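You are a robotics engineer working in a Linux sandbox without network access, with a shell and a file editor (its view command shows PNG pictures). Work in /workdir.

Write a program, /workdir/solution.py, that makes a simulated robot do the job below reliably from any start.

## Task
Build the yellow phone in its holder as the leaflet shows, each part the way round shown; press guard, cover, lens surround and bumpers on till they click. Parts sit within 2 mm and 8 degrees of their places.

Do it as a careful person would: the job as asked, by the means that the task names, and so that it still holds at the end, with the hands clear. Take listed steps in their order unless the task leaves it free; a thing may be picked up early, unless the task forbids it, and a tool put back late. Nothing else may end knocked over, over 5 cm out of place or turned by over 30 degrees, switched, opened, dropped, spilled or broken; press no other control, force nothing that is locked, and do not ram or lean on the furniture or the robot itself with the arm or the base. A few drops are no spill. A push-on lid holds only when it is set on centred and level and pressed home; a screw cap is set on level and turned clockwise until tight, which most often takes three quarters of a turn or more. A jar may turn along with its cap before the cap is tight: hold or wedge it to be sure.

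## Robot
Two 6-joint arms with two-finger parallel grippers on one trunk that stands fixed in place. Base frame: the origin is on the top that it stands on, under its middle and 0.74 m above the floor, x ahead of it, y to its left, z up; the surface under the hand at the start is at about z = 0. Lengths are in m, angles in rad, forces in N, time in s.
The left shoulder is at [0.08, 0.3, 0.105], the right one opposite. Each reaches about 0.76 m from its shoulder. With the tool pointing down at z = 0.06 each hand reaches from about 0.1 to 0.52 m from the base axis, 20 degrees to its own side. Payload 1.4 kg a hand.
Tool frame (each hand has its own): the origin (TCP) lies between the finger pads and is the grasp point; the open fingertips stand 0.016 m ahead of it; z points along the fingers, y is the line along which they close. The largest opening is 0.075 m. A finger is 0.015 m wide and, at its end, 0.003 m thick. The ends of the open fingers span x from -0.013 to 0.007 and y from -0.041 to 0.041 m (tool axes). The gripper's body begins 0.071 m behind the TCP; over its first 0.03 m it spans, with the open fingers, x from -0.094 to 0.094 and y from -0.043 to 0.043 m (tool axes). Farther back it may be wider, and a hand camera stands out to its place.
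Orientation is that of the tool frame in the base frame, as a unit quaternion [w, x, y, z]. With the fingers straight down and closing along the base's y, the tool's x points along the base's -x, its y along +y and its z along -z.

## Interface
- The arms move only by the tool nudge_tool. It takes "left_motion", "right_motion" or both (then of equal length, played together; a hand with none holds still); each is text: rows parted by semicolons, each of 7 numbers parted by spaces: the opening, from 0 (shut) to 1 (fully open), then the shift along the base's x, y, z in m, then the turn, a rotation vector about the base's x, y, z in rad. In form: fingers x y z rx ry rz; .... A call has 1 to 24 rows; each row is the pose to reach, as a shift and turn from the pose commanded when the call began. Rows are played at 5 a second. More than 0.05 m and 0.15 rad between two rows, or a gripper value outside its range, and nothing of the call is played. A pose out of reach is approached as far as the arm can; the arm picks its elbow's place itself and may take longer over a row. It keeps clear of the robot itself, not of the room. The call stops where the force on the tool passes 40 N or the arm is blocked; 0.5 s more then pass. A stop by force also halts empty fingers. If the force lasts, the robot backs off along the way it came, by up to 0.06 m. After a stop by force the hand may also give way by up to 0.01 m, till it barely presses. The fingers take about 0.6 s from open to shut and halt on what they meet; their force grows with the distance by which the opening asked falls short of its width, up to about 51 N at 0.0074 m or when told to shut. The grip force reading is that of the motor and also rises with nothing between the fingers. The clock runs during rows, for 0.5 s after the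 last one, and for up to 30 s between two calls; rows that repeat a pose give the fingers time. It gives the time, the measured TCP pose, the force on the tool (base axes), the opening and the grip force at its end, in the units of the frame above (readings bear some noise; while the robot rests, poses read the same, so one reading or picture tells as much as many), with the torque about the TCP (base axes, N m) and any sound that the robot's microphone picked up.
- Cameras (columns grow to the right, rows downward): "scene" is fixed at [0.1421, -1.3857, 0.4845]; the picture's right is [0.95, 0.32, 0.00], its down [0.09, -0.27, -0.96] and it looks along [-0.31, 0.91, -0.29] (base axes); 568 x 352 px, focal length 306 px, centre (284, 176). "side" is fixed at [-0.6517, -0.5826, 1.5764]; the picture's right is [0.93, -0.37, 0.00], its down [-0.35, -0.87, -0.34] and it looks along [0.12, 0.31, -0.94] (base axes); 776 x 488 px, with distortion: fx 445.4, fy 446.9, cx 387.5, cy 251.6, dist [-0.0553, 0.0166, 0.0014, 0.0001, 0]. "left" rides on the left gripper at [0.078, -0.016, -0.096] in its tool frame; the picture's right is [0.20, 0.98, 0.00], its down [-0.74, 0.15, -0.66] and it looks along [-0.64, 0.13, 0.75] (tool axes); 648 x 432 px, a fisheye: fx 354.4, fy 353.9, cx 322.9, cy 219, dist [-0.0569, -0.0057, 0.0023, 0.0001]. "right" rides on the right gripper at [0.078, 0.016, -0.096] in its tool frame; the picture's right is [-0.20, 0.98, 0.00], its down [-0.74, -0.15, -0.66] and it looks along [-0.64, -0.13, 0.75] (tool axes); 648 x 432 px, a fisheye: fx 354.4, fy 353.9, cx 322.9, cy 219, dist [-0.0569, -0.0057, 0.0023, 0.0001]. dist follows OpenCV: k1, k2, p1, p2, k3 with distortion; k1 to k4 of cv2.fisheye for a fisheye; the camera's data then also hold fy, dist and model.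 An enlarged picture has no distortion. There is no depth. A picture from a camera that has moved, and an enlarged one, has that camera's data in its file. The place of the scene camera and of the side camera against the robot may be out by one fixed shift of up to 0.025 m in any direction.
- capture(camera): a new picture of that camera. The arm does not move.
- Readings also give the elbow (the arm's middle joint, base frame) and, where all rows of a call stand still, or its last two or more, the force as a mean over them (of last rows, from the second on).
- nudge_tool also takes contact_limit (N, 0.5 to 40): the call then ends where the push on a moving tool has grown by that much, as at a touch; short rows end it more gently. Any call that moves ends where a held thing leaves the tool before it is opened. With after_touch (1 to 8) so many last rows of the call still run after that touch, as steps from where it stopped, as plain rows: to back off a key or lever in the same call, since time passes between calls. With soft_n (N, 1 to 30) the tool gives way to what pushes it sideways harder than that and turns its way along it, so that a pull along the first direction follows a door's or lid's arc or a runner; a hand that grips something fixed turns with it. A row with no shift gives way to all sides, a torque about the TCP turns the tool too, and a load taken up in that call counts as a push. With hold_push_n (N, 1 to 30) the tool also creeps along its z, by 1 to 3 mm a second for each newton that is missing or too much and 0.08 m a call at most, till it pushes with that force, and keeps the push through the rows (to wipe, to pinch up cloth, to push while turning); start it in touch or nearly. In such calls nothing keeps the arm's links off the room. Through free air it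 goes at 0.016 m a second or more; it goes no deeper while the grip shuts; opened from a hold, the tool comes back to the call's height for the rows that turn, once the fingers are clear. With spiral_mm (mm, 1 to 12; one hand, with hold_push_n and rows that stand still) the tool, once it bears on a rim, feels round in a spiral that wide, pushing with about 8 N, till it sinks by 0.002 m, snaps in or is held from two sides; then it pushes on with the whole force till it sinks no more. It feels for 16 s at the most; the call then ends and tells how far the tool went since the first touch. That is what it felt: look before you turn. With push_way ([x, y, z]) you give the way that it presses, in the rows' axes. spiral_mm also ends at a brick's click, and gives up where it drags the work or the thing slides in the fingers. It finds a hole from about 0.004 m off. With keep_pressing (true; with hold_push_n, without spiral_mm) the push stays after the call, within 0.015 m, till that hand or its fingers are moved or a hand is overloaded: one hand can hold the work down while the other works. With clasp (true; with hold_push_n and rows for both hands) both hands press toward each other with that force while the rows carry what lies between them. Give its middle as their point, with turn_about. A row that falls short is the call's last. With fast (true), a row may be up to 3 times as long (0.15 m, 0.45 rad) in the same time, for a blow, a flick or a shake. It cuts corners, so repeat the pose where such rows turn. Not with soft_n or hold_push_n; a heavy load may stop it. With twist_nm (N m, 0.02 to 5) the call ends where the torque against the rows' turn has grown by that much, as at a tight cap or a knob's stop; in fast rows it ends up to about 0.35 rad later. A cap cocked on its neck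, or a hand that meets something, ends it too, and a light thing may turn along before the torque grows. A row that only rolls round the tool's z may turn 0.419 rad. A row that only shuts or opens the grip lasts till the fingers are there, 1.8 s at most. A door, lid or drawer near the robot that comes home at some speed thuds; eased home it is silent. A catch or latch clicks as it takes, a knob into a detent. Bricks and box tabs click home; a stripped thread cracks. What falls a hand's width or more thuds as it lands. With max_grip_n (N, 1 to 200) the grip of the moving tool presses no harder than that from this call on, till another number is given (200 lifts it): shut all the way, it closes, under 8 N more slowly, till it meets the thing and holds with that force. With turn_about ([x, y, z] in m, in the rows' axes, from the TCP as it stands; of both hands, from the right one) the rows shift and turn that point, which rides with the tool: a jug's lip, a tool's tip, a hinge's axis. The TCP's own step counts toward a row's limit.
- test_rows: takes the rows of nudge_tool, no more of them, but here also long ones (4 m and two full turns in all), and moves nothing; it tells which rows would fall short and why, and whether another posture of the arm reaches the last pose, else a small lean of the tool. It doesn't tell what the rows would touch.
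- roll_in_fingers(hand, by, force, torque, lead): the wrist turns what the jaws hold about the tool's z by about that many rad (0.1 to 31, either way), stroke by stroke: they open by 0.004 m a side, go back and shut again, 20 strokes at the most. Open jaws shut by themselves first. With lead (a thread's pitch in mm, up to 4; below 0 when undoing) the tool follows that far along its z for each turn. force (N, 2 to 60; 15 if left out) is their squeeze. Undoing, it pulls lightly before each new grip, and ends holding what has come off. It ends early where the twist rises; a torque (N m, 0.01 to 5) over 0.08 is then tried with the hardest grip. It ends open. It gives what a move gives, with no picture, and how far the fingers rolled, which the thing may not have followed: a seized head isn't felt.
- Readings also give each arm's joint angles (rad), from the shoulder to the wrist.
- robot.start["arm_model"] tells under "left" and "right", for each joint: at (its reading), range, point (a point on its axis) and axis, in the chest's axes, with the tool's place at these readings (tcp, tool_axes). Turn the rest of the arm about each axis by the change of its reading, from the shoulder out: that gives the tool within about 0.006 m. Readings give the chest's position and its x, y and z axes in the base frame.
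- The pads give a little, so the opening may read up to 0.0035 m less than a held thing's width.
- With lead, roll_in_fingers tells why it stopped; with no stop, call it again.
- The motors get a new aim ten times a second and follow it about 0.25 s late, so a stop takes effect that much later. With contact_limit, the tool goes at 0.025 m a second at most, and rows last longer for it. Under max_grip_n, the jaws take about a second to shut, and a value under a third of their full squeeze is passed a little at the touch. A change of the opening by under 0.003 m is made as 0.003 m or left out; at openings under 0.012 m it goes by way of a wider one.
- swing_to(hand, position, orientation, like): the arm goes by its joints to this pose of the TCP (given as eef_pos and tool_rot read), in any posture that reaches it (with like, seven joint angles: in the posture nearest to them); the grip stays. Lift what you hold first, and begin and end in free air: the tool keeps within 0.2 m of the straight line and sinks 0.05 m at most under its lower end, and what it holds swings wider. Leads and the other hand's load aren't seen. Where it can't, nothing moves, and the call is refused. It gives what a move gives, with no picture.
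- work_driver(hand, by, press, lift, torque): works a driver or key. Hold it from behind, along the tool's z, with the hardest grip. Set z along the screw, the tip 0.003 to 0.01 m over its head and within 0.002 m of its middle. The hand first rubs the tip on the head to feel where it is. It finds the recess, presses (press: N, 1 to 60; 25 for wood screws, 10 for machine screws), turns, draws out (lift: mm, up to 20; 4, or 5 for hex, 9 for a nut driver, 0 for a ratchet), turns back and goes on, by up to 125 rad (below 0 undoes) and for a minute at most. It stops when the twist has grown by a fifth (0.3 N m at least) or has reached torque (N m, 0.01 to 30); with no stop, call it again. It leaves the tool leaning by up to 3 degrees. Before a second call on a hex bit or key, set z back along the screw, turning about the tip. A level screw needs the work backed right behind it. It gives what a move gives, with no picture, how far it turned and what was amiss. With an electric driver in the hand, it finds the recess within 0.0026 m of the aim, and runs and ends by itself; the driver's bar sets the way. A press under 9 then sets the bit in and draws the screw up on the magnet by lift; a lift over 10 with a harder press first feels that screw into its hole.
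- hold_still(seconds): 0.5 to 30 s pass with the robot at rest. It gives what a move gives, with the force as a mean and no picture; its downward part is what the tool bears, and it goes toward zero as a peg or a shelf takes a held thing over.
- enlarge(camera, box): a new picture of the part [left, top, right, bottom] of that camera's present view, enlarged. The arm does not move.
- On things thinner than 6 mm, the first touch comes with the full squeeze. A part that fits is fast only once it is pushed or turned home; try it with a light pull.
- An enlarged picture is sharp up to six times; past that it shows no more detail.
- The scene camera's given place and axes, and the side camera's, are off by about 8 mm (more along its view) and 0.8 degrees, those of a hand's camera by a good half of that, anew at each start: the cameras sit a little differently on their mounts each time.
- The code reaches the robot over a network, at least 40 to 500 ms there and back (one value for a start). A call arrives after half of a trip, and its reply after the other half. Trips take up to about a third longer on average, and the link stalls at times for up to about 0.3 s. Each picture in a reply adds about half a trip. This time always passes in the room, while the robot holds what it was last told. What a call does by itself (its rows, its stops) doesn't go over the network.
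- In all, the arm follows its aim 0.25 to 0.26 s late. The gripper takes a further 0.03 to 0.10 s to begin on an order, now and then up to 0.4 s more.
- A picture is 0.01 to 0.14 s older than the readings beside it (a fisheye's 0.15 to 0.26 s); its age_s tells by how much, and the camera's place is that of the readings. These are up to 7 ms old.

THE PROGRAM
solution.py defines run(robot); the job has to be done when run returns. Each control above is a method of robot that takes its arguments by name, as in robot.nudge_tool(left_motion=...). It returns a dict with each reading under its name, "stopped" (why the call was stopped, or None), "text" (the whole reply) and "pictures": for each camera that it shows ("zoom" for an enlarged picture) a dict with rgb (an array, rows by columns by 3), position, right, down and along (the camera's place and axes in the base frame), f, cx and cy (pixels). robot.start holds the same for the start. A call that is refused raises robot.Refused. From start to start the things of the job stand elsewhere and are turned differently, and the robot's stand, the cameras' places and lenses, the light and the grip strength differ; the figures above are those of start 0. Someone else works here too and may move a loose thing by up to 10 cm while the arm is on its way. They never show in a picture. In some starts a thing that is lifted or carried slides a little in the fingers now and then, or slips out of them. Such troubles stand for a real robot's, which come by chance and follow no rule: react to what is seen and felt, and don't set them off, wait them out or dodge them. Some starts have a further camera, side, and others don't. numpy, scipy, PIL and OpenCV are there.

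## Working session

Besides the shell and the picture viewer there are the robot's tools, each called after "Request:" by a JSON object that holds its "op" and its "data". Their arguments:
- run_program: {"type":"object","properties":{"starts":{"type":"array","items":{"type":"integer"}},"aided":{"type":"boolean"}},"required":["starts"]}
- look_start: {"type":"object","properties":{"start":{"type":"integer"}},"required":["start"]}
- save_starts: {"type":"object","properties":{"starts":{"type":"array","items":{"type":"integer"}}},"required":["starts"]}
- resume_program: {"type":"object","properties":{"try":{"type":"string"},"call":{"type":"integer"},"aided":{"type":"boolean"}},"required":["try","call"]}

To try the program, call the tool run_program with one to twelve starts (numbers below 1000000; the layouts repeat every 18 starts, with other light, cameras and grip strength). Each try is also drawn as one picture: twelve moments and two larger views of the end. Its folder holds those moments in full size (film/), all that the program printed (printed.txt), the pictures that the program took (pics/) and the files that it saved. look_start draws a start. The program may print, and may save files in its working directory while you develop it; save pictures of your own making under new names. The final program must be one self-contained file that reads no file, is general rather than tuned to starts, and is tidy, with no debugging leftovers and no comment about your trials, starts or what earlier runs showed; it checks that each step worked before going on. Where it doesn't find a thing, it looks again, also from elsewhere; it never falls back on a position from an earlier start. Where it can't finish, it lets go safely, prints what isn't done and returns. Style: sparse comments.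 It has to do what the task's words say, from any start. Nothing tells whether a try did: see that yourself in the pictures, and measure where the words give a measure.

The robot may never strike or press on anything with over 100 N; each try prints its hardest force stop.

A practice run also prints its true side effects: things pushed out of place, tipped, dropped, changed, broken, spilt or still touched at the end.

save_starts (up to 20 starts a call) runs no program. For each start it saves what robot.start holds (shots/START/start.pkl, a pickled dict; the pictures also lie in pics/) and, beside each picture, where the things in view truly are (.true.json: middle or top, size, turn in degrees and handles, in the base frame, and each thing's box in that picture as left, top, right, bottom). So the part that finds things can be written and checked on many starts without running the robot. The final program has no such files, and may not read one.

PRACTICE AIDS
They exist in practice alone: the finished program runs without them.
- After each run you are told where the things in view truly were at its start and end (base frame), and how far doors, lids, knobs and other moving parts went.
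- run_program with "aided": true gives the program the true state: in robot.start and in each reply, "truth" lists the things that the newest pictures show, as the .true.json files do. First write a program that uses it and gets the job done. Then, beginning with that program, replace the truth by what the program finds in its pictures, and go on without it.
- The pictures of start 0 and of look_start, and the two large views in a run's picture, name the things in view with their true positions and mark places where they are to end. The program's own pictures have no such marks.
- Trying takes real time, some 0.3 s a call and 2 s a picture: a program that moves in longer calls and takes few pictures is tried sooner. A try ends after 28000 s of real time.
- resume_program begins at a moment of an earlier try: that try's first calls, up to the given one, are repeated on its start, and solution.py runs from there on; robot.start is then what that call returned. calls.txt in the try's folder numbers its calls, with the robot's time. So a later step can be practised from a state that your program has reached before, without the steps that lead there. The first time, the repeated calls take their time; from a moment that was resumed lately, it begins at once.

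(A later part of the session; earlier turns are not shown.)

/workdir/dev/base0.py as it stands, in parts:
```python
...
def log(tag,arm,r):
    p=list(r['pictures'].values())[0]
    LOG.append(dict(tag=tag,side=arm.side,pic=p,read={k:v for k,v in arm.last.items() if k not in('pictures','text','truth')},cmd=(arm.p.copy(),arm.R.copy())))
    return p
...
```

```bash
cd /workdir && cat src/a_geometry.py src/b_shapes.py src/c_view.py
```

```text
"""Builds the yellow phone. Lengths are in mm and poses are 4 x 4 matrices.

Work axes: the origin lies on the table under the phone's middle, y points to its camera end.
Tool axes: the robot's, with the origin moved to the very end of the fingers.
"""
import cv2
import numpy as np
from scipy.optimize import least_squares
from scipy.spatial import ConvexHull
from scipy.spatial.transform import Rotation

X, Y, Z = np.eye(3)
DOWN = np.diag([-1.0, 1.0, -1.0])
DEG = np.pi / 180


class Trouble(Exception):
    """A step did not work out."""


def turn(v):
    """Rotation matrices of rotation vectors."""
    v = np.asarray(v, float)
    angle = np.linalg.norm(v, axis=-1)[..., None, None] + 1e-12
    k = np.cross(np.eye(3), v[..., None, :]) / angle
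    return np.eye(3) + np.sin(angle) * k + (1 - np.cos(angle)) * k @ k


def rotvec(R):
    return Rotation.from_matrix(R).as_rotvec()


def pose(p=(0, 0, 0), R=np.eye(3)):
    p, R = np.asarray(p, float), np.asarray(R, float)
    T = np.zeros(np.broadcast_shapes(p.shape[:-1], R.shape[:-2]) + (4, 4))
    T[..., :3, :3], T[..., :3, 3], T[..., 3, 3] = R, p, 1
    return T


inv = np.linalg.inv


def apply(T, points):
    return np.asarray(points, float) @ T[:3, :3].T + T[:3, 3]


def shifted(T, shift=(0, 0, 0), spin=(0, 0, 0)):
    """T shifted, and turned about its own origin, in the outer axes."""
    return pose(T[..., :3, 3] + shift, turn(spin) @ T[..., :3, :3])


def gap(A, B):
    """The shift and the turn that lead from B to A."""
    return np.concatenate([A[..., :3, 3] - B[..., :3, 3],
                           rotvec(A[..., :3, :3] @ np.swapaxes(B[..., :3, :3], -1, -2))], -1)


def norm(v):
    return np.linalg.norm(v, axis=-1)


def unit(v):
    return v / (norm(v)[..., None] + 1e-12)


def tilt_of(T):
    return np.arccos(np.clip(T[2, 2], -1, 1))


def solid(points):
    """The planes of the points' convex hull."""
    return np.unique(ConvexHull(points).equations.round(5), axis=0)


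def box(x0, x1, y0, y1, z0, z1):
    return np.array([[-1, 0, 0, x0], [1, 0, 0, -x1], [0, -1, 0, y0], [0, 1, 0, -y1],
                     [0, 0, -1, z0], [0, 0, 1, -z1]], float)


def placed(solids, T):
    return [s @ inv(T) for s in solids]


def clearance(points, solids):
    """How far the points lie outside the solids; below 0 inside."""
    out = np.full(points.shape[:-1], 99.0)
    for s in solids:
        out = np.minimum(out, (points @ s[:, :3].T + s[:, 3]).max(-1))
    return out


def hidden(points, eye, solids, skin=0.0):
    """Which points have one of the solids between them and the eye."""
    out = np.zeros(len(points), bool)
    ray = unit(eye - points)
    for s in solids:
        speed = ray @ s[:, :3].T + 1e-9
        t = -(points @ s[:, :3].T + s[:, 3] + skin) / speed
        out |= np.maximum(np.where(speed < 0, t, 0).max(1), 0) < np.where(speed > 0, t, 1e9).min(1)
    return out


class Block:
    """An upright block with rounded corners; a flat one is a mark on the block under it."""

    def __init__(self, size, z, colour, at=(0, 0), corner=0.0, bevel=0.0, side=None, hollow=False):
        self.half, self.z, self.at = np.array(size, float) / 2, z, np.array(at, float)
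        self.corner, self.bevel = max(corner, bevel), bevel
        self.colour, self.side, self.hollow = colour, side or colour, hollow

    def outline(self, step):
        """Points round the block, with their outward normals and the length each stands for."""
        rows = []
        core = self.half - self.corner
        for k in range(4):
            out = turn(Z * k * np.pi / 2)[:2, 0]
            along = np.array([-out[1], out[0]])
            depth, reach = abs(out) @ self.half, abs(along) @ core
            n = int(np.ceil(2 * reach / step - 1e-6))
            for t in (np.arange(n) + 0.5) / max(n, 1) * 2 - 1:
                rows.append([*(out * depth + along * reach * t), *out, 2 * reach / n])
            n = int(np.ceil(self.corner * np.pi / 2 / min(step, 2.0))) if self.corner > 0.8 else 0
            for a in (k + (np.arange(n) + 0.5) / max(n, 1)) * np.pi / 2:
                d = np.array([np.cos(a), np.sin(a)])
                rows.append([*((out + along) * core + d * self.corner), *d, self.corner * np.pi / 2 / n])
        rows = np.array(rows)
        flat = np.zeros((len(rows), 1))
        return np.hstack([rows[:, :2] + self.at, flat]), np.hstack([rows[:, 2:4], flat]), rows[:, 4]

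    def planes(self):
        a = np.arange(0, 360, 22.5 if self.corner > 2 else 45 if self.corner > 0.8 else 90) * DEG
        n = np.c_[np.cos(a), np.sin(a)]
        reach = abs(n) @ (self.half - self.corner) + self.corner + n @ self.at
        return np.vstack([np.c_[n, 0 * a, -reach], [0, 0, -1, self.z[0]], [0, 0, 1, -self.z[1]]])

    def covers(self, points):
        q = np.maximum(abs(points[:, :2] - self.at) - self.half + self.corner, 0)
        return norm(q) <= self.corner + 1e-6


class Shape:
    """Edges, coloured surface points and solids of a thing made of blocks."""

    def __init__(self, blocks, step=1.0, patch=1.2, walls=None):
        self.blocks = blocks
        self.solids = walls or [b.planes() for b in blocks if b.z[1] > b.z[0] and not b.hollow]
        self.edges = np.vstack([e for i in range(len(blocks)) for e in self.block_edges(i, step)])
        self.faces = np.vstack([f for i in range(len(blocks)) for f in self.block_faces(i, patch)])

    def block_edges(self, i, step):
        """Rows of: point, the normals of both faces, radius, kind, block."""
        b = self.blocks[i]
        P, N, _ = b.outline(step)
        N = -N if b.hollow else N
        up = np.tile(Z, (len(P), 1))

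        def rows(points, n1, n2, radius, kind):
            return np.c_[points, n1, n2, np.tile([radius, kind, i], (len(points), 1))]

        if b.z[0] == b.z[1]:
            yield rows(P + Z * b.z[1], up, N, 0, FOOT)
            return
        yield rows(P - N * b.bevel + Z * (b.z[1] - b.bevel), up, N, b.bevel, RIDGE)
        if i == 0:
            yield rows(P - N * b.bevel + Z * (b.z[0] + b.bevel), -up, N, b.bevel, RIDGE)
        else:
            yield rows(P + Z * b.z[0], N, up, 0, FOOT)
        heights = np.arange(b.z[0] + 1, b.z[1] - 0.7, step)[:, None]
        if len(heights) and not b.hollow:
            for sx, sy in ((1, 1), (1, -1), (-1, 1), (-1, -1)):
                axis = np.r_[b.at + (b.half - b.corner) * (sx, sy), 0] + heights * Z
                yield rows(axis, 0 * axis + sx * X, 0 * axis + sy * Y, b.corner, RIDGE)

    def block_faces(self, i, step):
        """Rows of: point, normal, area, colour."""
        b = self.blocks[i]
        if b.colour is None:
            yield np.zeros((0, 8))
            return

        def rows(points, normal, area, colour):
            return np.c_[points, normal + 0 * points, area + 0 * points[:, 0], np.full(len(points), colour)]

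        n = np.ceil(2 * b.half / step).astype(int)
        grid = (np.mgrid[:n[0], :n[1]].reshape(2, -1).T + 0.5) / n * 2 * b.half - b.half + b.at
        grid = np.c_[grid, np.zeros(len(grid))]
        grid = grid[b.covers(grid)]
        top = grid
        for later in self.blocks[i + 1:]:
            if later.z[1] >= b.z[1] >= later.z[0]:
                top = top[~later.covers(top)]
        yield rows(top + Z * b.z[1], Z, np.prod(2 * b.half / n), b.colour)
        if i == 0:
            yield rows(grid + Z * b.z[0], -Z, np.prod(2 * b.half / n), b.side)
        height = b.z[1] - b.z[0]
        P, N, length = b.outline(step)
        for k in range(levels := int(np.ceil(height / step))):
            yield rows(P + Z * (b.z[0] + height * (k + 0.5) / levels), N, length * height / levels, b.side)

    def visible_edges(self, T, eye, others=()):
        """Points, tangents, a direction out of the thing, whether on its silhouette, and rows."""
        eye_here = apply(inv(T), eye)
        E = self.edges
        P, n1, n2, radius = E[:, :3], E[:, 3:6], E[:, 6:9], E[:, 9:10]
        ray = unit(eye_here - P)
        f1, f2 = (ray * n1).sum(1), (ray * n2).sum(1)
        tangent = np.cross(n1, n2)
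        ridge = E[:, 10] == RIDGE
        rim = ridge & (f1 * f2 < 0)
        crease = ridge & (np.minimum(f1, f2) > 0.12) & (radius[:, 0] < 0.9)
        out = unit(np.cross(tangent, ray))
        out *= np.sign((out * np.where(rim[:, None], n1 + n2, n2 - n1 * ridge[:, None])).sum(1))[:, None]
        out[~ridge] *= np.sign((out * (n2 * (n1[:, 2:] > 0.5) + n1 * (n1[:, 2:] < 0.5))).sum(1))[~ridge, None]
        P = P + radius * np.where(rim[:, None], out, unit(n1 + n2))
        rows = np.flatnonzero(rim | crease | (~ridge & (f1 > 0.1)))
        rows = rows[~hidden(P[rows], eye_here, self.solids, 0.12)]
        rows = rows[~hidden(apply(T, P[rows]), eye, others)]
        R = T[:3, :3].T
        return apply(T, P[rows]), tangent[rows] @ R, out[rows] @ R, rim[rows], rows

    def visible_faces(self, T, eye, others=()):
        """Points, the area that each shows, its colour and how far it faces up."""
        eye_here = apply(inv(T), eye)
        F = self.faces
        facing = (unit(eye_here - F[:, :3]) * F[:, 3:6]).sum(1)
        rows = np.flatnonzero(facing > 0.05)
        rows = rows[~hidden(F[rows, :3], eye_here, self.solids, 0.12)]
        rows = rows[~hidden(apply(T, F[rows, :3]), eye, others)]
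        return apply(T, F[rows, :3]), F[rows, 6] * facing[rows], F[rows, 7].astype(int), F[rows, 3:6] @ T[2, :3]


RIDGE, FOOT = 0, 1


class View:
    """A picture with its camera's pose in the work axes."""

    def __init__(self, picture, T):
        self.rgb, self.T = picture.get('rgb'), T
        self.f = np.array([picture['f'], picture.get('fy', picture['f'])])
        self.centre = np.array([picture['cx'], picture['cy']]) - 0.5
        self.dist = picture.get('dist')
        self.blurred = {}

    @property
    def eye(self):
        return self.T[:3, 3]

    def project(self, points):
        v = (points - self.eye) @ self.T[:3, :3]
        if self.dist is None:
            return v[..., :2] / np.maximum(v[..., 2:], 1e-3) * self.f + self.centre
        r = norm(v[..., :2]) + 1e-9
        a = np.arctan2(r, v[..., 2])
        a = a * np.polyval([*self.dist[::-1], 1], np.minimum(a * a, 2))
        return v[..., :2] * (a / r)[..., None] * self.f + self.centre

    def inside(self, uv, margin=2):
        return ((uv >= margin) & (uv < np.array(self.rgb.shape[1::-1]) - 1 - margin)).all(-1)

    def pixels_per_mm(self, point):
        across = unit(np.cross(point - self.eye, self.T[:3, 1]))
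        return norm(self.project(point + across) - self.project(point))

    def smooth(self, sigma):
        sigma = max(round(2 * sigma) / 2, 0.7)
        if sigma not in self.blurred:
            self.blurred[sigma] = cv2.GaussianBlur(self.rgb.astype(np.float32), (0, 0), sigma)
        return self.blurred[sigma]

    def from_above(self, middle, size, mm):
        """The picture laid on a level plane; gives colours, the cells' points and which are seen."""
        axes = [np.arange(-s / 2, s / 2 + 1e-6, mm) for s in size]
        points = np.stack(np.meshgrid(*axes, [0], indexing='ij'), -1)[:, :, 0] + middle
        uv = self.project(points)
        seen = self.inside(uv) & (unit(points - self.eye) @ self.T[:3, 2] > 0.62)
        return sample(self.smooth(0.4 * mm * self.pixels_per_mm(np.asarray(middle, float))), uv), points, seen


def sample(image, uv):
    """Interpolated image values at a table of pixel positions."""
    return cv2.remap(image, np.ascontiguousarray(uv, np.float32), None, cv2.INTER_LINEAR,
                     borderMode=cv2.BORDER_REPLICATE)


def yellowness(rgb):
    return (rgb[..., 0] + rgb[..., 1]) / 2 - rgb[..., 2] - 2 * np.maximum(0, rgb[..., 0] - 1.6 * rgb[..., 1])


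def find_edges(view, points, tangents, outward, reach, contrast):
    """For each model point the best step in the picture across its edge, within reach (mm)."""
    uv = view.project(points)
    along = unit(view.project(points + 0.1 * tangents) - uv)
    normal = along[:, ::-1] * (1, -1)
    normal *= np.sign(((view.project(points + 0.1 * outward) - uv) * normal).sum(1))[:, None]
    scale = view.pixels_per_mm(points.mean(0))
    span = max(reach * scale, 1.5)
    step = max(0.5, span / 12)
    s = np.arange(-round(span / step) - 4, round(span / step) + 5) * step
    line = uv[:, None] + normal[:, None] * s[:, None]
    image = view.smooth(1.3 * step)
    profile = sum(sample(image, line + along[:, None] * k * max(1.2, 0.2 * scale)) for k in (-1, 0, 1)) / 3
    strength = contrast(profile[:, :-6], profile[:, 6:])
    s = s[3:-3]
    peak = np.zeros_like(strength)
    inner = strength[:, 1:-1]
    peak[:, 1:-1] = np.maximum(inner, 0) * ((inner >= strength[:, 2:]) & (inner >= strength[:, :-2]))
    best = np.clip((np.sqrt(peak) * (1 - 0.5 * (s / s[-1]) ** 2)).argmax(1), 1, len(s) - 2)
    i = np.arange(len(uv))
    a, b, c = strength[i, best - 1], strength[i, best], strength[i, best + 1]
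    offset = s[best] + step * np.clip(0.5 * (a - c) / np.minimum(a - 2 * b + c, -1e-3), -0.5, 0.5)
    seen = view.inside(line[:, 0]) & view.inside(line[:, -1])
    return uv + normal * offset[:, None], normal, peak[i, best] * seen, seen, scale


class Fit:
    """A pose refined on picture edges, with its information matrix and the share of edges met."""

    def __init__(self, view, edges, T, doubt, reaches, prior=None):
        prior = T if prior is None else prior
        stiffness = np.diag(np.asarray(doubt, float) ** -2) if np.ndim(doubt) == 1 else inv(doubt)
        self.T, self.support, self.count, self.information = T, 0.0, 0, np.zeros((6, 6))
        for reach in reaches:
            points, tangents, outward, trust, contrast = edges(self.T)
            if len(points) < 8:
                return
            found, normal, strength, seen, scale = find_edges(view, points, tangents, outward, reach, contrast)
            body = apply(inv(self.T), points)
            weight = trust * np.clip((strength - 5) / 20, 0, 1)
            sigma = max(reach / 4, 0.35 / scale, 0.05)
            for _ in range(4):
                points = apply(self.T, body)
                uv = view.project(points)
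                miss = ((found - uv) * normal).sum(1) / scale
                slope = np.stack([((view.project(points + 0.01 * e) - uv) * normal).sum(1)
                                  for e in np.eye(3)], 1) / (0.01 * scale)
                J = np.hstack([slope, np.cross(points - self.T[:3, 3], slope)])
                w = weight / (1 + (miss / (1.5 * sigma)) ** 2) ** 2 / (3 * sigma) ** 2
                self.information = J.T * w @ J
                move = np.linalg.solve(self.information + stiffness,
                                       J.T @ (w * miss) + stiffness @ gap(prior, self.T))
                self.T = shifted(self.T, move[:3], move[3:])
            met = (strength > 9) & (abs(miss) < max(0.2, 0.8 / scale))
            self.count = int(met.sum())
            self.support = (trust * met).sum() / max((trust * seen).sum(), 1)
        self.covariance = inv(self.information + stiffness)
```

```bash
cd /workdir && cat src/e_arm.py; cat dev/base0.py
```

```text
TIP = pose(16 * Z)
OPEN = 75.0


def reading_pose(reply, side):
    w, x, y, z = reply[side + '_tool_rot']
    return pose(np.array(reply[side + '_eef_pos']) * 1000, Rotation.from_quat([x, y, z, w]).as_matrix()) @ TIP


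class Chain:
    """The joints of one arm, as read. Works on stacks of postures too."""

    def __init__(self, start, side):
        m = {k: np.array(v) for k, v in start['arm_model'][side].items()}
        self.used = norm(m['axis']) > 0.5
        self.zero, self.limits = m['at'][self.used], m['range'][self.used]
        chest = np.array(start['chest position']) * 1000
        self.points, self.axes = m['point'][self.used] * 1000 + chest, unit(m['axis'][self.used])
        self.tool = pose(m['tcp'] * 1000 + chest, Rotation.from_matrix(m['tool_axes'].T).as_matrix()) @ TIP

    def forward(self, q):
        """The tool's pose and its Jacobian."""
        T = pose(np.zeros(q.shape[:-1] + (3,)))
        axes, points = [], []
        for i, (axis, point) in enumerate(zip(self.axes, self.points)):
            axes.append(T[..., :3, :3] @ axis)
            points.append(T[..., :3, :3] @ point + T[..., :3, 3])
            R = turn(axis * (q[..., i:i + 1] - self.zero[i]))
            T = T @ pose(point - R @ point, R)
        T = T @ self.tool
        columns = [np.concatenate([np.cross(a, T[..., :3, 3] - p), a], -1) for a, p in zip(axes, points)]
        return T, np.stack(columns, -1)

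    def inverse(self, T, q=None):
        """Joint angles for T, and whether they reach it."""
        if q is None:
            q = np.zeros(T.shape[:-2] + (6,)) + self.zero
            wrist = (T @ (inv(self.tool) @ np.r_[self.points[5], 1]))[..., :3] - self.points[0]
            bearing = np.arctan2(wrist[..., 1], wrist[..., 0])
            roll = np.arctan2(-T[..., 0, 1], T[..., 1, 1]) - bearing
            q[..., 0] = bearing * self.axes[0, 2]
            q[..., 5] = ((roll + np.pi) % (2 * np.pi) - np.pi) * np.sign(self.axes[5, 2])
        for _ in range(16):
            now, J = self.forward(q)
            scale = np.array([1, 1, 1, 200, 200, 200])
            miss, J = gap(T, now) * scale, J * scale[:, None]
            if abs(miss).max() < 0.005:
                break
            Jt = np.swapaxes(J, -1, -2)
            step = np.linalg.solve(Jt @ J + 4 * np.eye(6), Jt @ miss[..., None])[..., 0]
            q = q + step * np.minimum(1, 0.4 / (abs(step).max(-1, keepdims=True) + 1e-9))
        return q, abs(miss).max(-1) < 0.1

    def margin(self, q):
        """The angle left to the nearest joint limit or to the stretched elbow."""
        return np.minimum(np.minimum(q - self.limits[:, 0], self.limits[:, 1] - q).min(-1), (q[..., 2] - 0.5) / 2)


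class Arm:
    """One arm with its camera. Poses are true ones, in the work axes."""

    # Joint offsets, sag of the three pitch joints, the camera's turn on its mount, the base's shift.
    DOUBT = np.r_[[3 * DEG] * 6, [4 * DEG / 1000] * 3, [0.4 * DEG] * 3, 12, 12, 2]

    def __init__(self, robot, side):
        self.robot, self.side = robot, side
        self.chain = Chain(robot.start, side)
        self.lens = {k: v for k, v in robot.start['pictures'][side].items() if k != 'rgb'}
        self.lens_pose = inv(reading_pose(robot.start, side)) @ self.picture_pose(self.lens)
        self.base = pose()
        self.errors = np.zeros(len(self.DOUBT))
        self.sightings = []
        self.local = np.zeros(6)
        self.grip = OPEN
        self.note(robot.start)
        self.aim = self.read

    @staticmethod
    def picture_pose(p):
        return pose(p['position'] * 1000, Rotation.from_matrix(np.c_[p['right'], p['down'], p['along']]).as_matrix())

    def note(self, reply):
        self.reply = reply
        joints = np.array(reply[self.side + '_joint angles'])[self.chain.used]
        self.read = reading_pose(reply, self.side)
        # The joints give the orientation more finely than the rounded quaternion.
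        self.read[:3, :3] = self.chain.forward(joints)[0][:3, :3]
        self.q = self.chain.inverse(self.read, joints)[0]
        self.opening = reply[self.side + '_opening'] * 1000
        self.force = np.array(reply[self.side + '_ft_force'])

    def bend(self, q, errors):
        bend = np.zeros(q.shape) + errors[:6]
        bend[..., 1:4] += errors[6:9] * self.chain.forward(q)[1][..., 2, 1:4]
        return bend

    def true_pose(self, q, errors):
        return self.base @ pose(errors[12:]) @ self.chain.forward(q + self.bend(q, errors))[0]

    def mount(self, errors):
        return self.lens_pose @ pose(R=turn(errors[9:12]))

    @property
    def tool(self):
        return shifted(self.true_pose(self.q, self.errors), self.local[:3], self.local[3:])

    @property
    def camera(self):
        return self.tool @ self.mount(self.errors)

    def joints_for(self, T):
        """The readings at which the tool truly is at T, and their margin to the limits."""
        T = inv(self.base @ pose(self.errors[12:])) @ shifted(T, -self.local[:3], -self.local[3:])
        true, reached = self.chain.inverse(T)
        q = true - self.bend(true - self.bend(true, self.errors), self.errors)
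        return q, np.where(reached, self.chain.margin(q), -9)

    def calibrate(self):
        """Fits the arm's errors to the camera poses that were seen."""
        q, seen, weights = (np.array(column) for column in zip(*self.sightings))

        def misses(errors):
            tools = self.true_pose(q, errors)
            miss = weights @ gap(seen @ inv(self.mount(errors)), tools)[..., None]
            return np.r_[miss.ravel(), errors / self.DOUBT]

        self.errors = least_squares(misses, self.errors, x_scale=self.DOUBT, loss='soft_l1', f_scale=2.5).x

    def play(self, path, grip=None, **options):
        """Plays read poses as rows, and keeps track of what is commanded."""
        grips = np.broadcast_to(self.grip if grip is None else grip, len(path))
        steps = gap(np.array(path) @ inv(TIP), self.aim @ inv(TIP)) / [1000, 1000, 1000, 1, 1, 1]
        rows = ';'.join(' '.join(f'{v:.5f}' for v in (g / OPEN, *s)) for g, s in zip(grips, steps))
        self.note(self.robot.nudge_tool(**{self.side + '_motion': rows}, **options))
        self.aim, self.grip = path[-1], grips[-1]
        off = gap(self.aim, self.read)
        whole = not (self.reply['stopped'] or 'out of reach' in self.reply['text']
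                     or norm(off[:3]) > 25 or norm(off[3:]) > 0.08)
        if not whole:
            self.aim = self.read
        return whole

    def reading_for(self, T):
        q, margin = self.joints_for(T)
        if np.min(margin) < -0.02:
            raise Trouble(f'the {self.side} hand cannot reach {T[..., :3, 3].round()}')
        return self.chain.forward(q)[0]

    def line(self, T, grip=None, pace=30.0, rest=0, **options):
        """A short straight move."""
        step = gap(self.reading_for(T), self.aim)
        n = int(np.clip(np.ceil(max(norm(step[:3]) / pace, norm(step[3:]) / 0.12)), 1, 24 - rest))
        path = [shifted(self.aim, *(step * k / n).reshape(2, 3)) for k in range(1, n + 1)]
        return self.play(path + path[-1:] * rest, grip, **options)

    def travel(self, T, grip=None, rest=1):
        """A move by the joints that sinks no lower than its ends."""
        self.local = np.zeros(6)
        goal = self.reading_for(T)
        for _ in range(4):
            q0, q1 = self.chain.inverse(self.aim, self.q)[0], self.chain.inverse(goal)[0]
            ends = self.true_pose(np.array([q0, q1]), self.errors)[:, 2, 3]
            share = np.linspace(0, 1, 200)
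            q = q0 + (q1 - q0) * share[:, None]
            path = self.chain.forward(q)[0]
            path[:, 2, 3] += ends[0] + (ends[1] - ends[0]) * share - self.true_pose(q, self.errors)[:, 2, 3]
            steps = gap(path[1:] @ inv(TIP), path[:-1] @ inv(TIP))
            length = np.r_[0, np.cumsum(np.maximum(norm(steps[:, :3]) / 42, norm(steps[:, 3:]) / 0.13))]
            n = max(int(np.ceil(length[-1])), 1)
            rows = list(path[np.searchsorted(length, length[-1] * np.arange(1, n) / n)]) + [goal] * (1 + rest)
            if self.play(rows[:20], grip) and len(rows) <= 20:
                return
        raise Trouble(f'the {self.side} hand did not get to {T[:3, 3].round()}')

    def circle(self, T, radii, rise=0.6, grip=None, **options):
        """Goes round T at the given radii; dying circles free the joints from their friction."""
        middle = self.reading_for(T)
        angles = np.arange(len(radii)) * np.pi / 2
        ways = np.c_[np.cos(angles), np.sin(angles), rise * np.cos(angles + 1)] * np.array(radii)[:, None]
        return self.play([shifted(middle, way) for way in ways], grip, **options)

    def fingers(self, grip, **options):
        return self.play([self.aim] * 2, grip, **options)

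    def look(self, point=None, radius=40.0):
        """A picture of the whole view, or an enlarged one of so many mm round a point."""
        if point is None:
            return View(self.robot.capture(camera=self.side)['pictures'][self.side], self.camera)
        whole = View(self.lens, self.camera)
        size = np.array(self.robot.start['pictures'][self.side]['rgb'].shape[1::-1])
        half = np.clip(radius * whole.f[0] / norm(point - whole.eye), 54, 200)
        middle = np.clip(whole.project(np.asarray(point, float)), half, size - half)
        area = [int(v) for v in (*(middle - half), *(middle + half))]
        return View(self.robot.enlarge(camera=self.side, box=area)['pictures']['zoom'], self.camera)
import numpy as np, pickle, time
from scipy.spatial.transform import Rotation as Rot
np.set_printoptions(precision=4, suppress=True, linewidth=200)
DOWN = np.diag([-1.0, 1.0, -1.0])
def rz(a): return Rot.from_rotvec([0,0,a]).as_matrix()
def ry(a): return Rot.from_rotvec([0,a,0]).as_matrix()
def rx(a): return Rot.from_rotvec([a,0,0]).as_matrix()
def qmat(q): return Rot.from_quat([q[1],q[2],q[3],q[0]]).as_matrix()
class Arm:
    def __init__(s, robot, side):
        s.r=robot; s.side=side; s.last=robot.start
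        s.p=np.array(robot.start[side+'_eef_pos']); s.R=qmat(robot.start[side+'_tool_rot']); s.g=1.0
    def meas(s): return np.array(s.last[s.side+'_eef_pos']), qmat(s.last[s.side+'_tool_rot'])
    def go(s,p,R=None,g=None,step=0.04,hold=0,**kw):
        R=s.R if R is None else R; g=s.g if g is None else g
        d=np.array(p)-s.p; w=Rot.from_matrix(R@s.R.T).as_rotvec()
        n=int(max(1,np.ceil(np.linalg.norm(d)/step),np.ceil(np.linalg.norm(w)/0.14)))
        rows=[[g,*(d*k/n),*(w*k/n)] for k in range(1,n+1)]
        rows+= [rows[-1]]*hold
        txt=';'.join(' '.join('%.5f'%v for v in r) for r in rows)
        s.last=s.r.nudge_tool(**{s.side+'_motion':txt},**kw)
        s.p=np.array(p,float); s.R=R; s.g=g
        mp,mR=s.meas()
        print(s.side,'t',s.last['clock'],'cmd',s.p,'err',(mp-s.p)*1000,np.degrees(Rot.from_matrix(mR@s.R.T).as_rotvec()),'F',s.last[s.side+'_ft_force'],'op',s.last[s.side+'_opening'],s.last['stopped'],list(s.last.get('pictures',{})))
        return s.last

class Kin:
    def __init__(s, start, side):
        m=start['arm_model'][side]
        s.idx=[i for i,a in enumerate(m['axis']) if np.linalg.norm(a)>0.5]
        s.at=np.array(m['at'])[s.idx]; s.lim=np.array(m['range'])[s.idx]
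        s.pt=np.array(m['point'])[s.idx]; ax=np.array(m['axis'])[s.idx]; s.ax=ax/np.linalg.norm(ax,axis=1)[:,None]
        s.tcp=np.array(m['tcp']); s.R0=Rot.from_matrix(np.array(m['tool_axes']).T).as_matrix()
        s.chest=np.array(start['chest position'])
    def fk(s,q,jac=False):
        R=np.eye(3); t=np.zeros(3); A=[];P=[]
        for a,p,d in zip(s.ax,s.pt,q-s.at):
            A.append(R@a); P.append(R@p+t)
            Rj=Rot.from_rotvec(a*d).as_matrix(); t=t+R@(p-Rj@p); R=R@Rj
        x=R@s.tcp+t
        if jac:
            A=np.array(A);P=np.array(P)
            return x+s.chest,R@s.R0,np.vstack([np.cross(A,x-P).T,A.T])
        return x+s.chest,R@s.R0
    def ik(s,p,R,q=None):
        q=s.at.copy() if q is None else q.copy()
        for i in range(60):
            x,Rx,J=s.fk(q,True)
            e=np.r_[p-x,Rot.from_matrix(R@Rx.T).as_rotvec()]
            if np.abs(e).max()<1e-5: break
            dq=np.linalg.solve(J.T@J+1e-6*np.eye(6),J.T@e)
            q=q+dq*min(1,0.4/np.abs(dq).max())
        margin=min((q-s.lim[:,0]).min(),(s.lim[:,1]-q).min())
        return q,(margin if np.abs(e).max()<1e-4 else -9)

def proj(pic,P):
    v=np.array(P)-pic['position']; x,y,z=v@pic['right'],v@pic['down'],v@pic['along']
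    r=np.hypot(x,y); th=np.arctan2(r,z); k=pic['dist']
    td=th*(1+k[0]*th**2+k[1]*th**4+k[2]*th**6+k[3]*th**8)
    return pic['cx']+pic['f']*td*x/r, pic['cy']+pic['fy']*td*y/r
def zoom(robot,side,u,v,h):
    u=min(max(u,h),648-h); v=min(max(v,h),432-h)
    return robot.enlarge(camera=side,box=[int(u-h),int(v-h),int(u+h),int(v+h)])

LOG=[]
def log(tag,arm,r):
    p=list(r['pictures'].values())[0]
    LOG.append(dict(tag=tag,side=arm.side,pic=p,read={k:v for k,v in arm.last.items() if k not in('pictures','text','truth')},cmd=(arm.p.copy(),arm.R.copy())))
    return p
def dump(): pickle.dump(LOG,open('log.pkl','wb'))
def pose(side,p,yaw,tilt=0.0):
    a=np.arctan2(p[1]-(0.3 if side=='left' else -0.3),p[0]-0.06)
    return rz(a)@ry(tilt)@rz(yaw-a)@DOWN
def go_ok(arm,K,p,R,**kw):
    q,m=K.ik(np.array(p),R)
    if m<0.03: print('skip',p,m); return False
    w=np.linalg.norm(Rot.from_matrix(R@arm.R.T).as_rotvec())
    if w>1.6:
        q0,_=K.ik(arm.p,arm.R); pm,Rm=K.fk((q+q0)/2); arm.go(pm,Rm)
    arm.go(p,R,**kw); return True
```

```bash
cd /workdir && head -40 truth_all.txt; ls runs/008_start1 runs/008_start1/pics | head -100; cat dev/e5.py; cat dev/lsheet.py; ls pics
```

```text
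=== start 0 ['scene', 'right', 'left', 'side'] [0.3963, 0.2969, 0.1117] [0.3983, -0.2969, 0.1194] [0.0, -0.0, 0.1053]
  black loudspeaker        [0.534, -0.156, 0.013] [0.021, 0.017, 0.007] -79.0 0 [0.009, 0.016]
  blue camera module       [0.427, 0.002, 0.013] [0.012, 0.012, 0.008] 84.0 0 [0.009, 0.017]
  green logic board        [0.45, 0.125, 0.018] [0.025, 0.055, 0.003] -90.0 0 [0.016, 0.019]
  green port board         [0.365, -0.18, 0.018] [0.021, 0.016, 0.004] -90.0 0 [0.016, 0.02]
  large camera module      [0.479, 0.233, 0.013] [0.015, 0.015, 0.008] 152.0 0 [0.009, 0.017]
  orange corner bumper     [0.238, -0.299, 0.003] [0.01, 0.01, 0.006] -180.0 0 [0.0, 0.006]
  orange corner bumper     [0.245, -0.223, 0.012] [0.01, 0.01, 0.006] 120.0 0 [0.009, 0.015]
  orange corner bumper     [0.257, -0.075, 0.012] [0.01, 0.01, 0.006] 71.0 0 [0.009, 0.015]
  orange-banded battery    [0.432, -0.13, 0.013] [0.06, 0.055, 0.008] 103.0 0 [0.009, 0.017]
  red earpiece             [0.319, 0.161, 0.012] [0.015, 0.01, 0.006] 174.0 0 [0.009, 0.015]
  ribbed back cover        [0.48, -0.01, 0.019] [0.134, 0.059, 0.006] -90.0 0 [0.016, 0.022]
  selfie camera module     [0.53, 0.277, 0.003] [0.01, 0.01, 0.006] -36.0 0 [0.0, 0.006]
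  silver lens surround     [0.465, -0.225, 0.018] [0.019, 0.034, 0.004] -90.0 0 [0.016, 0.02]
  vibration motor          [0.291, 0.067, 0.012] [0.016, 0.009, 0.006] -114.0 0 [0.009, 0.015]
  white board guard        [0.45, 0.195, 0.018] [0.028, 0.055, 0.004] -90.0 0 [0.016, 0.02]
  yellow polishing cloth   [0.458, -0.439, 0.016]
=== start 1 ['scene', 'right', 'left', 'side'] [0.3956, 0.2969, 0.1073] [0.3982, -0.2974, 0.1188] [0.0001, -0.0, 0.1051]
  black loudspeaker        [0.28, -0.092, 0.013] [0.021, 0.017, 0.007] 127.0 0 [0.009, 0.016]
  blue camera module       [0.272, 0.146, 0.013] [0.012, 0.012, 0.008] -177.0 0 [0.009, 0.017]
  blue work board          [0.28, 0.04, 0.009] [0.5, 0.32, 0.018] -90.0 0 [0.0, 0.018]
  green logic board        [0.35, 0.175, 0.018] [0.025, 0.055, 0.003] -90.0 0 [0.016, 0.019]
  green port board         [0.265, -0.13, 0.018] [0.021, 0.016, 0.004] -90.0 0 [0.016, 0.02]
  large camera module      [0.4, 0.332, 0.004] [0.015, 0.015, 0.008] -129.0 0 [0.0, 0.008]
  orange-banded battery    [0.405, -0.108, 0.013] [0.06, 0.055, 0.008] 104.0 0 [0.009, 0.017]
  phone building leaflet   [0.555, 0.034, 0.133] [0.42, 0.193, 0.265] -90.0 0 [0.0, 0.265]
  purple screen cloth      [0.367, 0.508, 0.014]
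  ribbed back cover        [0.38, 0.04, 0.019] [0.134, 0.059, 0.006] -90.0 0 [0.016, 0.022]
  selfie camera module     [0.282, 0.287, 0.012] [0.01, 0.01, 0.006] -56.0 0 [0.009, 0.015]
  silver lens surround     [0.365, -0.175, 0.018] [0.019, 0.034, 0.004] -90.0 0 [0.016, 0.02]
  white board guard        [0.35, 0.245, 0.018] [0.028, 0.055, 0.004] -90.0 0 [0.016, 0.02]
  yellow phone frame       [0.27, 0.04, 0.016] [0.14, 0.066, 0.014] -90.0 0 [0.009, 0.024]
  yellow polishing cloth   [0.358, -0.389, 0.016]
=== start 2 ['scene', 'right', 'left', 'side'] [0.3944, 0.2969, 0.1131] [0.3979, -0.2973, 0.1193] [0.0, 0.0, 0.1048]
  black loudspeaker        [0.365, -0.125, 0.013] [0.021, 0.017, 0.007] -90.0 0 [0.009, 0.016]
  blue camera module       [0.442, 0.282, 0.004] [0.012, 0.012, 0.008] -109.0 0 [0.0, 0.008]
  green logic board        [0.45, 0.125, 0.018] [0.025, 0.055, 0.003] -90.0 0 [0.016, 0.019]
  green port board         [0.365, -0.18, 0.018] [0.021, 0.016, 0.004] -90.0 0 [0.016, 0.02]
  grey work board          [0.42, -0.275, -0.156] [0.56, 0.32, 0.018] -90.0 0 [-0.165, -0.147]
  large camera module      [0.538, 0.107, 0.013] [0.015, 0.015, 0.008] -72.0 0 [0.009, 0.017]
runs/008_start1:
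calls.txt
film
film.png
log.pkl
pics
printed.txt
solution.py

runs/008_start1/pics:
000_left.json
000_left.png
000_right.json
000_right.png
000_scene.json
000_scene.png
000_side.json
000_side.png
003_left.json
003_left.png
005_zoom.json
005_zoom.png
008_zoom.json
008_zoom.png
010_zoom.json
010_zoom.png
012_zoom.json
012_zoom.png
014_zoom.json
014_zoom.png
016_zoom.json
016_zoom.png
019_zoom.json
019_zoom.png
021_zoom.json
021_zoom.png
023_zoom.json
023_zoom.png
025_zoom.json
025_zoom.png
027_zoom.json
027_zoom.png
030_zoom.json
030_zoom.png
032_zoom.json
032_zoom.png
034_zoom.json
034_zoom.png
036_zoom.json
036_zoom.png
038_zoom.json
038_zoom.png
041_zoom.json
041_zoom.png
043_zoom.json
043_zoom.png
045_zoom.json
045_zoom.png
051_right.json
051_right.png
052_zoom.json
052_zoom.png
055_right.json
055_right.png
056_zoom.json
056_zoom.png
058_right.json
058_right.png
059_zoom.json
059_zoom.png
062_right.json
062_right.png
063_zoom.json
063_zoom.png
068_zoom.json
068_zoom.png
070_zoom.json
070_zoom.png
073_zoom.json
073_zoom.png
075_zoom.json
075_zoom.png
078_zoom.json
078_zoom.png
080_zoom.json
080_zoom.png
082_zoom.json
082_zoom.png
085_zoom.json
085_zoom.png
087_zoom.json
087_zoom.png
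089_zoom.json
089_zoom.png
092_zoom.json
092_zoom.png
095_zoom.json
095_zoom.png
097_zoom.json
097_zoom.png
def run(robot):
    A={s:Arm(robot,s) for s in('left','right')}; K={s:Kin(robot.start,s) for s in A}
    L,R=A['left'],A['right']
    # backlash
    p0=np.array([0.275,0.085,0.055]); L.go(p0+[0,0,0.04],DOWN); L.go(p0,hold=2)
    pic=robot.capture(camera='left')['pictures']['left']; u,v=proj(pic,[0.275,0.08,0.018])
    for d in [(0,0,0),(2,0,0),(4,0,0),(2,0,0),(0,0,0),(-2,0,0),(0,0,0),(0,2,0),(0,4,0),(0,2,0),(0,0,0),(0,-2,0),(0,0,0),(0,0,3),(0,0,6),(0,0,3),(0,0,0),(0,0,-3),(0,0,0)]:
        L.go(p0+np.array(d)/1000,hold=1); log('back',L,zoom(robot,'left',u,v,100))
    # finger from the side
    P=np.array([0.27,0.03,0.10]); L.go(P,DOWN,hold=1)
    p=np.array([0.27,-0.10,0.10]); go_ok(R,K['right'],p,pose('right',p,1.57,-0.75),hold=2)
    for yaw,g in((0,0.0),(-0.78,0.4),(-1.57,0.0),(-1.57,0.4)):
        L.go(P,rz(yaw)@DOWN,g=g,hold=5); R.last=L.last
        pic=log('fside',R,robot.capture(camera='right')); u,v=proj(pic,P+[0,0,0.0]); log('fsidez',R,zoom(robot,'right',u,v,70))
    R.go([0.27,-0.25,0.1],DOWN); L.go([0.27,0.15,0.08],DOWN,g=1)
    parts=[('left','blue',0.272,0.146,0.013,45),('left','ear',0.23,0.2,0.012,45),('left','selfie',0.282,0.287,0.012,45),('left','large',0.4,0.332,0.004,45),('left','guard',0.35,0.245,0.018,90),('left','logic',0.35,0.175,0.018,90),('left','bumper',0.161,0.1,0.012,45),('left','cover',0.38,0.08,0.019,110),
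      ('right','motor',0.179,-0.006,0.012,50),('right','speaker',0.28,-0.092,0.013,50),('right','port',0.265,-0.13,0.018,50),('right','surround',0.365,-0.175,0.018,70),('right','batt',0.405,-0.108,0.013,110),('right','cover',0.38,0.0,0.019,110)]
    for side,name,x,y,z,h in parts:
        a=A[side]; sg=1 if side=='left' else -1
        if side=='right' and L.p[1]<0.25: L.go([0.27,0.3,0.1],DOWN)
        P=np.array([x,y,z])
        for yaw,tilt,dz in((0.3*sg,0,0.045),(-1.3*sg,0,0.045),(-0.6*sg,-0.45,0.03)):
            p=P+rz(yaw)@[0.01 if tilt==0 else -0.03,0,dz]
            if not go_ok(a,K[side],p,rz(yaw)@ry(tilt)@DOWN,hold=2): continue
            mp,mR=a.meas(); pic=robot.start['pictures'][side]
            p0,R0=np.array(robot.start[side+'_eef_pos']),qmat(robot.start[side+'_tool_rot'])
            u,v=proj(pic,p0+R0@mR.T@(P-mp)); log(name,a,zoom(robot,side,u,v,h+15))
    dump()
import cv2,numpy as np,pickle,sys
L=pickle.load(open(sys.argv[1]+'/log.pkl','rb')); cols=int(sys.argv[2]); S=int(sys.argv[3]); a=[]
for i in map(int,sys.argv[4:]):
    im=L[i]['pic']['rgb'][::-1,::-1,::-1]; k=S/max(im.shape[:2]); im=cv2.resize(im,None,fx=k,fy=k,interpolation=cv2.INTER_AREA)
    c=np.zeros((S,S,3),np.uint8); c[:im.shape[0],:im.shape[1]]=im[:S,:S]
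    cv2.putText(c,'%d %s'%(i,L[i]['tag']),(4,14),0,0.5,(0,255,255),1); a.append(c)
while len(a)%cols: a.append(a[0]*0)
cv2.imwrite('/workdir/pics/a.jpg',np.vstack([np.hstack(a[i:i+cols]) for i in range(0,len(a),cols)]),[1,88])
a.jpg
a.png
```

View /workdir/start0/pics/000_side.png

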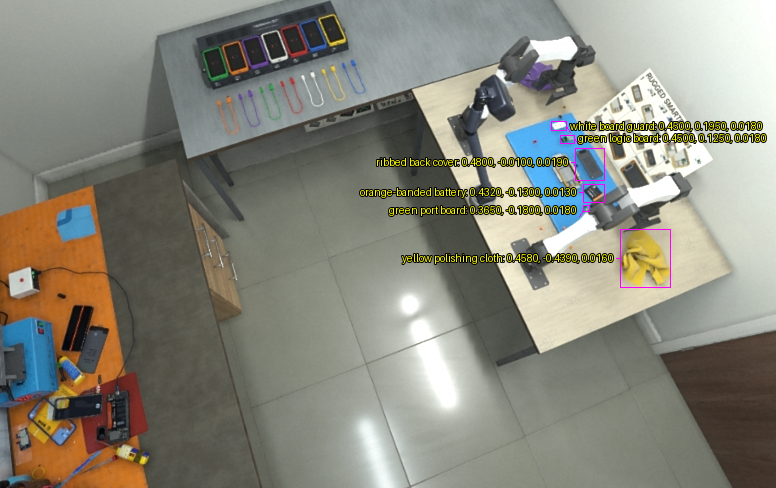

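```bash
cd /workdir && python3 dev/lsheet.py runs/008_start1 6 300 $(seq 27 50)
```

```text
(no output)
```

View /workdir/pics/a.jpg

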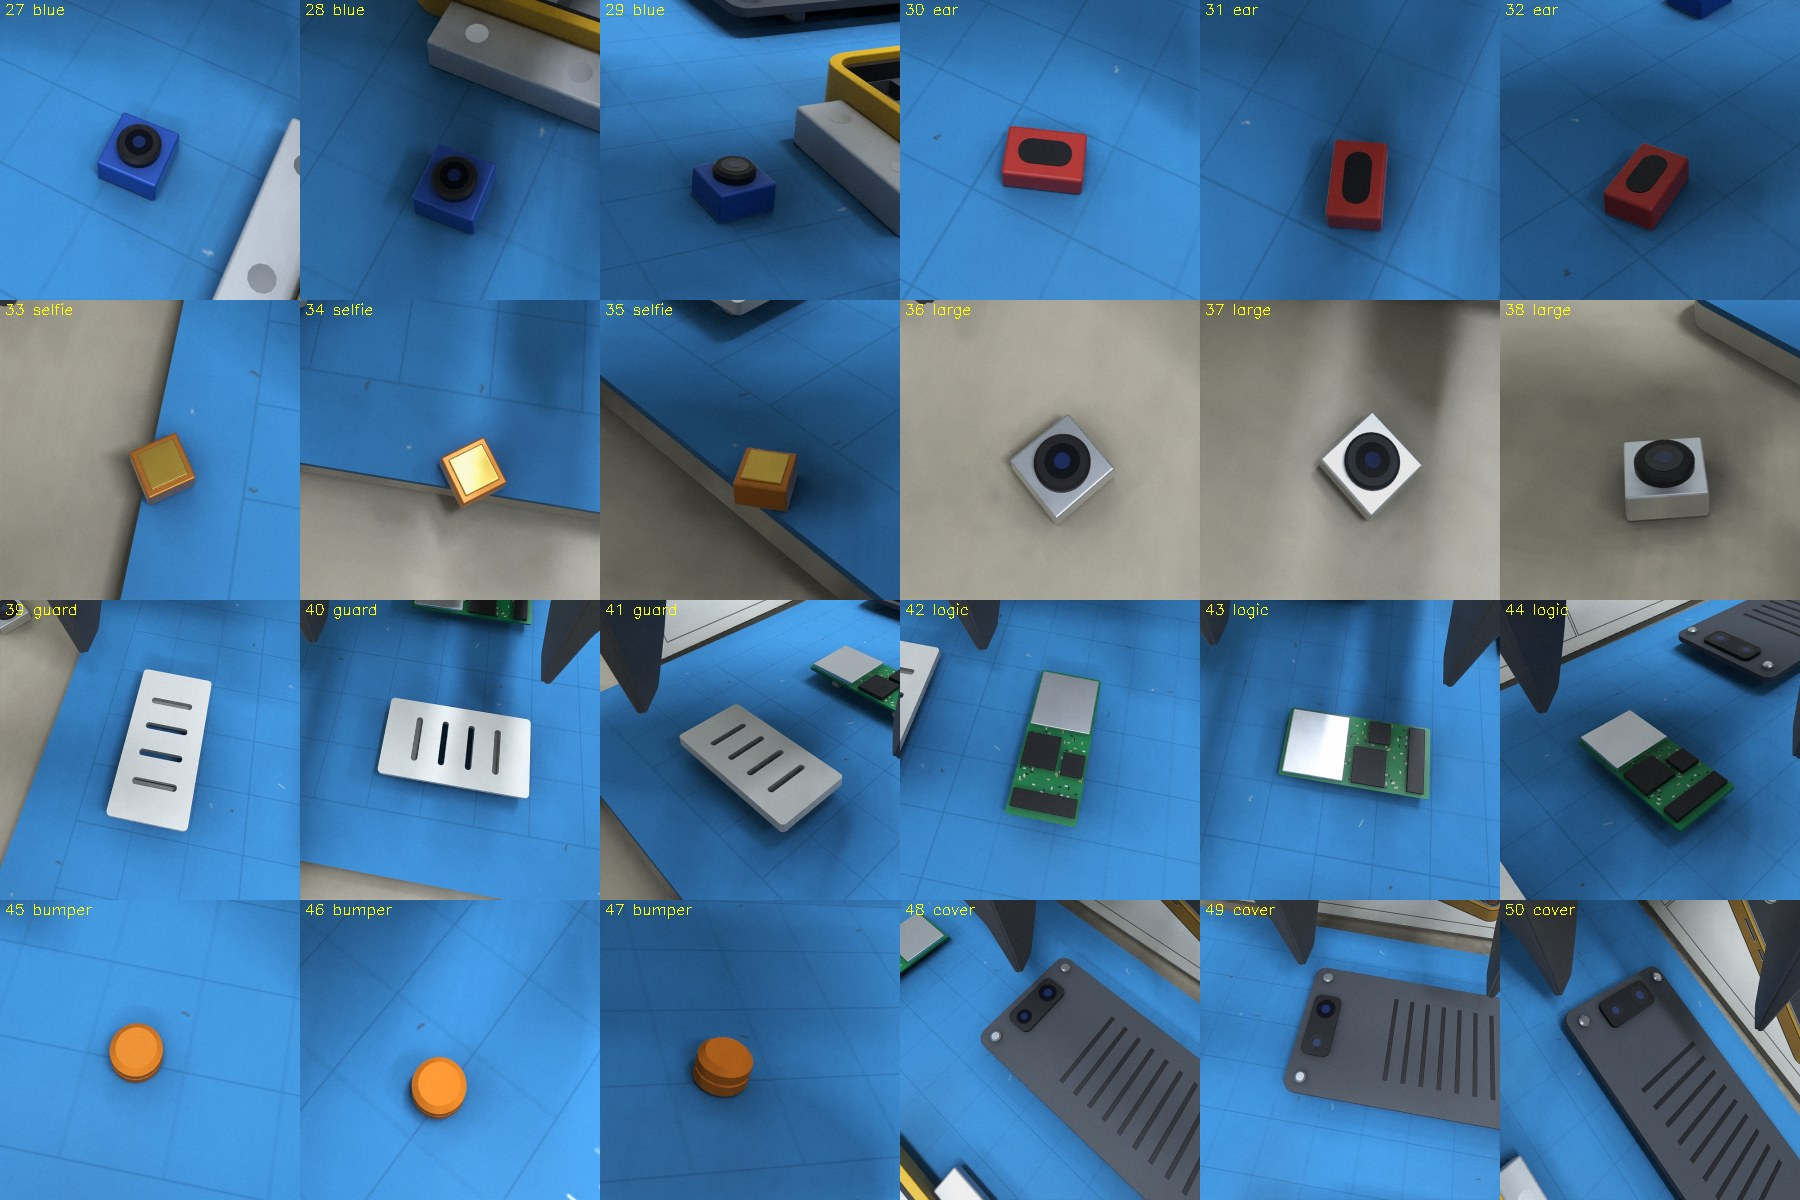

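```bash
cd /workdir && python3 - <<'E'
import pickle
L=pickle.load(open('runs/007_start1/log.pkl','rb'))
print([(i,l['tag']) for i,l in enumerate(L)])
E
python3 dev/lsheet.py runs/007_start1 3 600 0 1 3 5 18 21; cat dev/e4.py
```

```text
[(0, 'frame'), (1, 'framez'), (2, 'frame'), (3, 'framez'), (4, 'frame'), (5, 'framez'), (6, 'frame'), (7, 'framez'), (8, 'frame'), (9, 'framez'), (10, 'frame'), (11, 'framez'), (12, 'frame'), (13, 'framez'), (14, 'frame'), (15, 'framez'), (16, 'frame'), (17, 'framez'), (18, 'finger'), (19, 'fingerz'), (20, 'fingerz'), (21, 'finger'), (22, 'fingerz'), (23, 'fingerz'), (24, 'finger'), (25, 'fingerz'), (26, 'finger'), (27, 'fingerz'), (28, 'frame'), (29, 'framez'), (30, 'frame'), (31, 'framez'), (32, 'frame'), (33, 'framez'), (34, 'frame'), (35, 'framez'), (36, 'frame'), (37, 'framez'), (38, 'frame'), (39, 'framez'), (40, 'frame'), (41, 'framez'), (42, 'finger'), (43, 'fingerz'), (44, 'fingerz'), (45, 'finger'), (46, 'fingerz'), (47, 'fingerz'), (48, 'finger'), (49, 'fingerz'), (50, 'finger'), (51, 'fingerz')]
def run(robot):
    A={s:Arm(robot,s) for s in('left','right')}; K={s:Kin(robot.start,s) for s in A}
    F=np.array([0.27,0.04,0.018])
    for side,sg in(('left',1),('right',-1)):
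        a=A[side]
        for dy in (0.04,-0.04):
          P=F+[0,dy,0]
          for yaw,tilt in ((0.9*sg,0),(0,0),(-0.8*sg,0.15),(-1.57*sg,0),(-2.5*sg,0)):
            p=P+rz(yaw)@[0.015,0,0.05]
            if not go_ok(a,K[side],p,pose(side,p,yaw,tilt),hold=2): continue
            pic=log('frame',a,robot.capture(camera=side))
            u,v=proj(pic,P); log('framez',a,zoom(robot,side,u,v,110))
        a.go([0.25,0.2*sg,0.08],DOWN)
        for g in (1,0.5,0.2,0.0):
            a.go(a.p,g=g,hold=5)
            pic=log('finger',a,robot.capture(camera=side))
            mp,mR=a.meas()
            for yy in ((-1,1) if g>0.3 else (0,)):
                u,v=proj(pic,mp+mR@[0,yy*0.0375*g,0.005]); log('fingerz',a,zoom(robot,side,u,v,60))
        a.go([0.3,0.32*sg,0.11],DOWN,g=1)
    dump()
```

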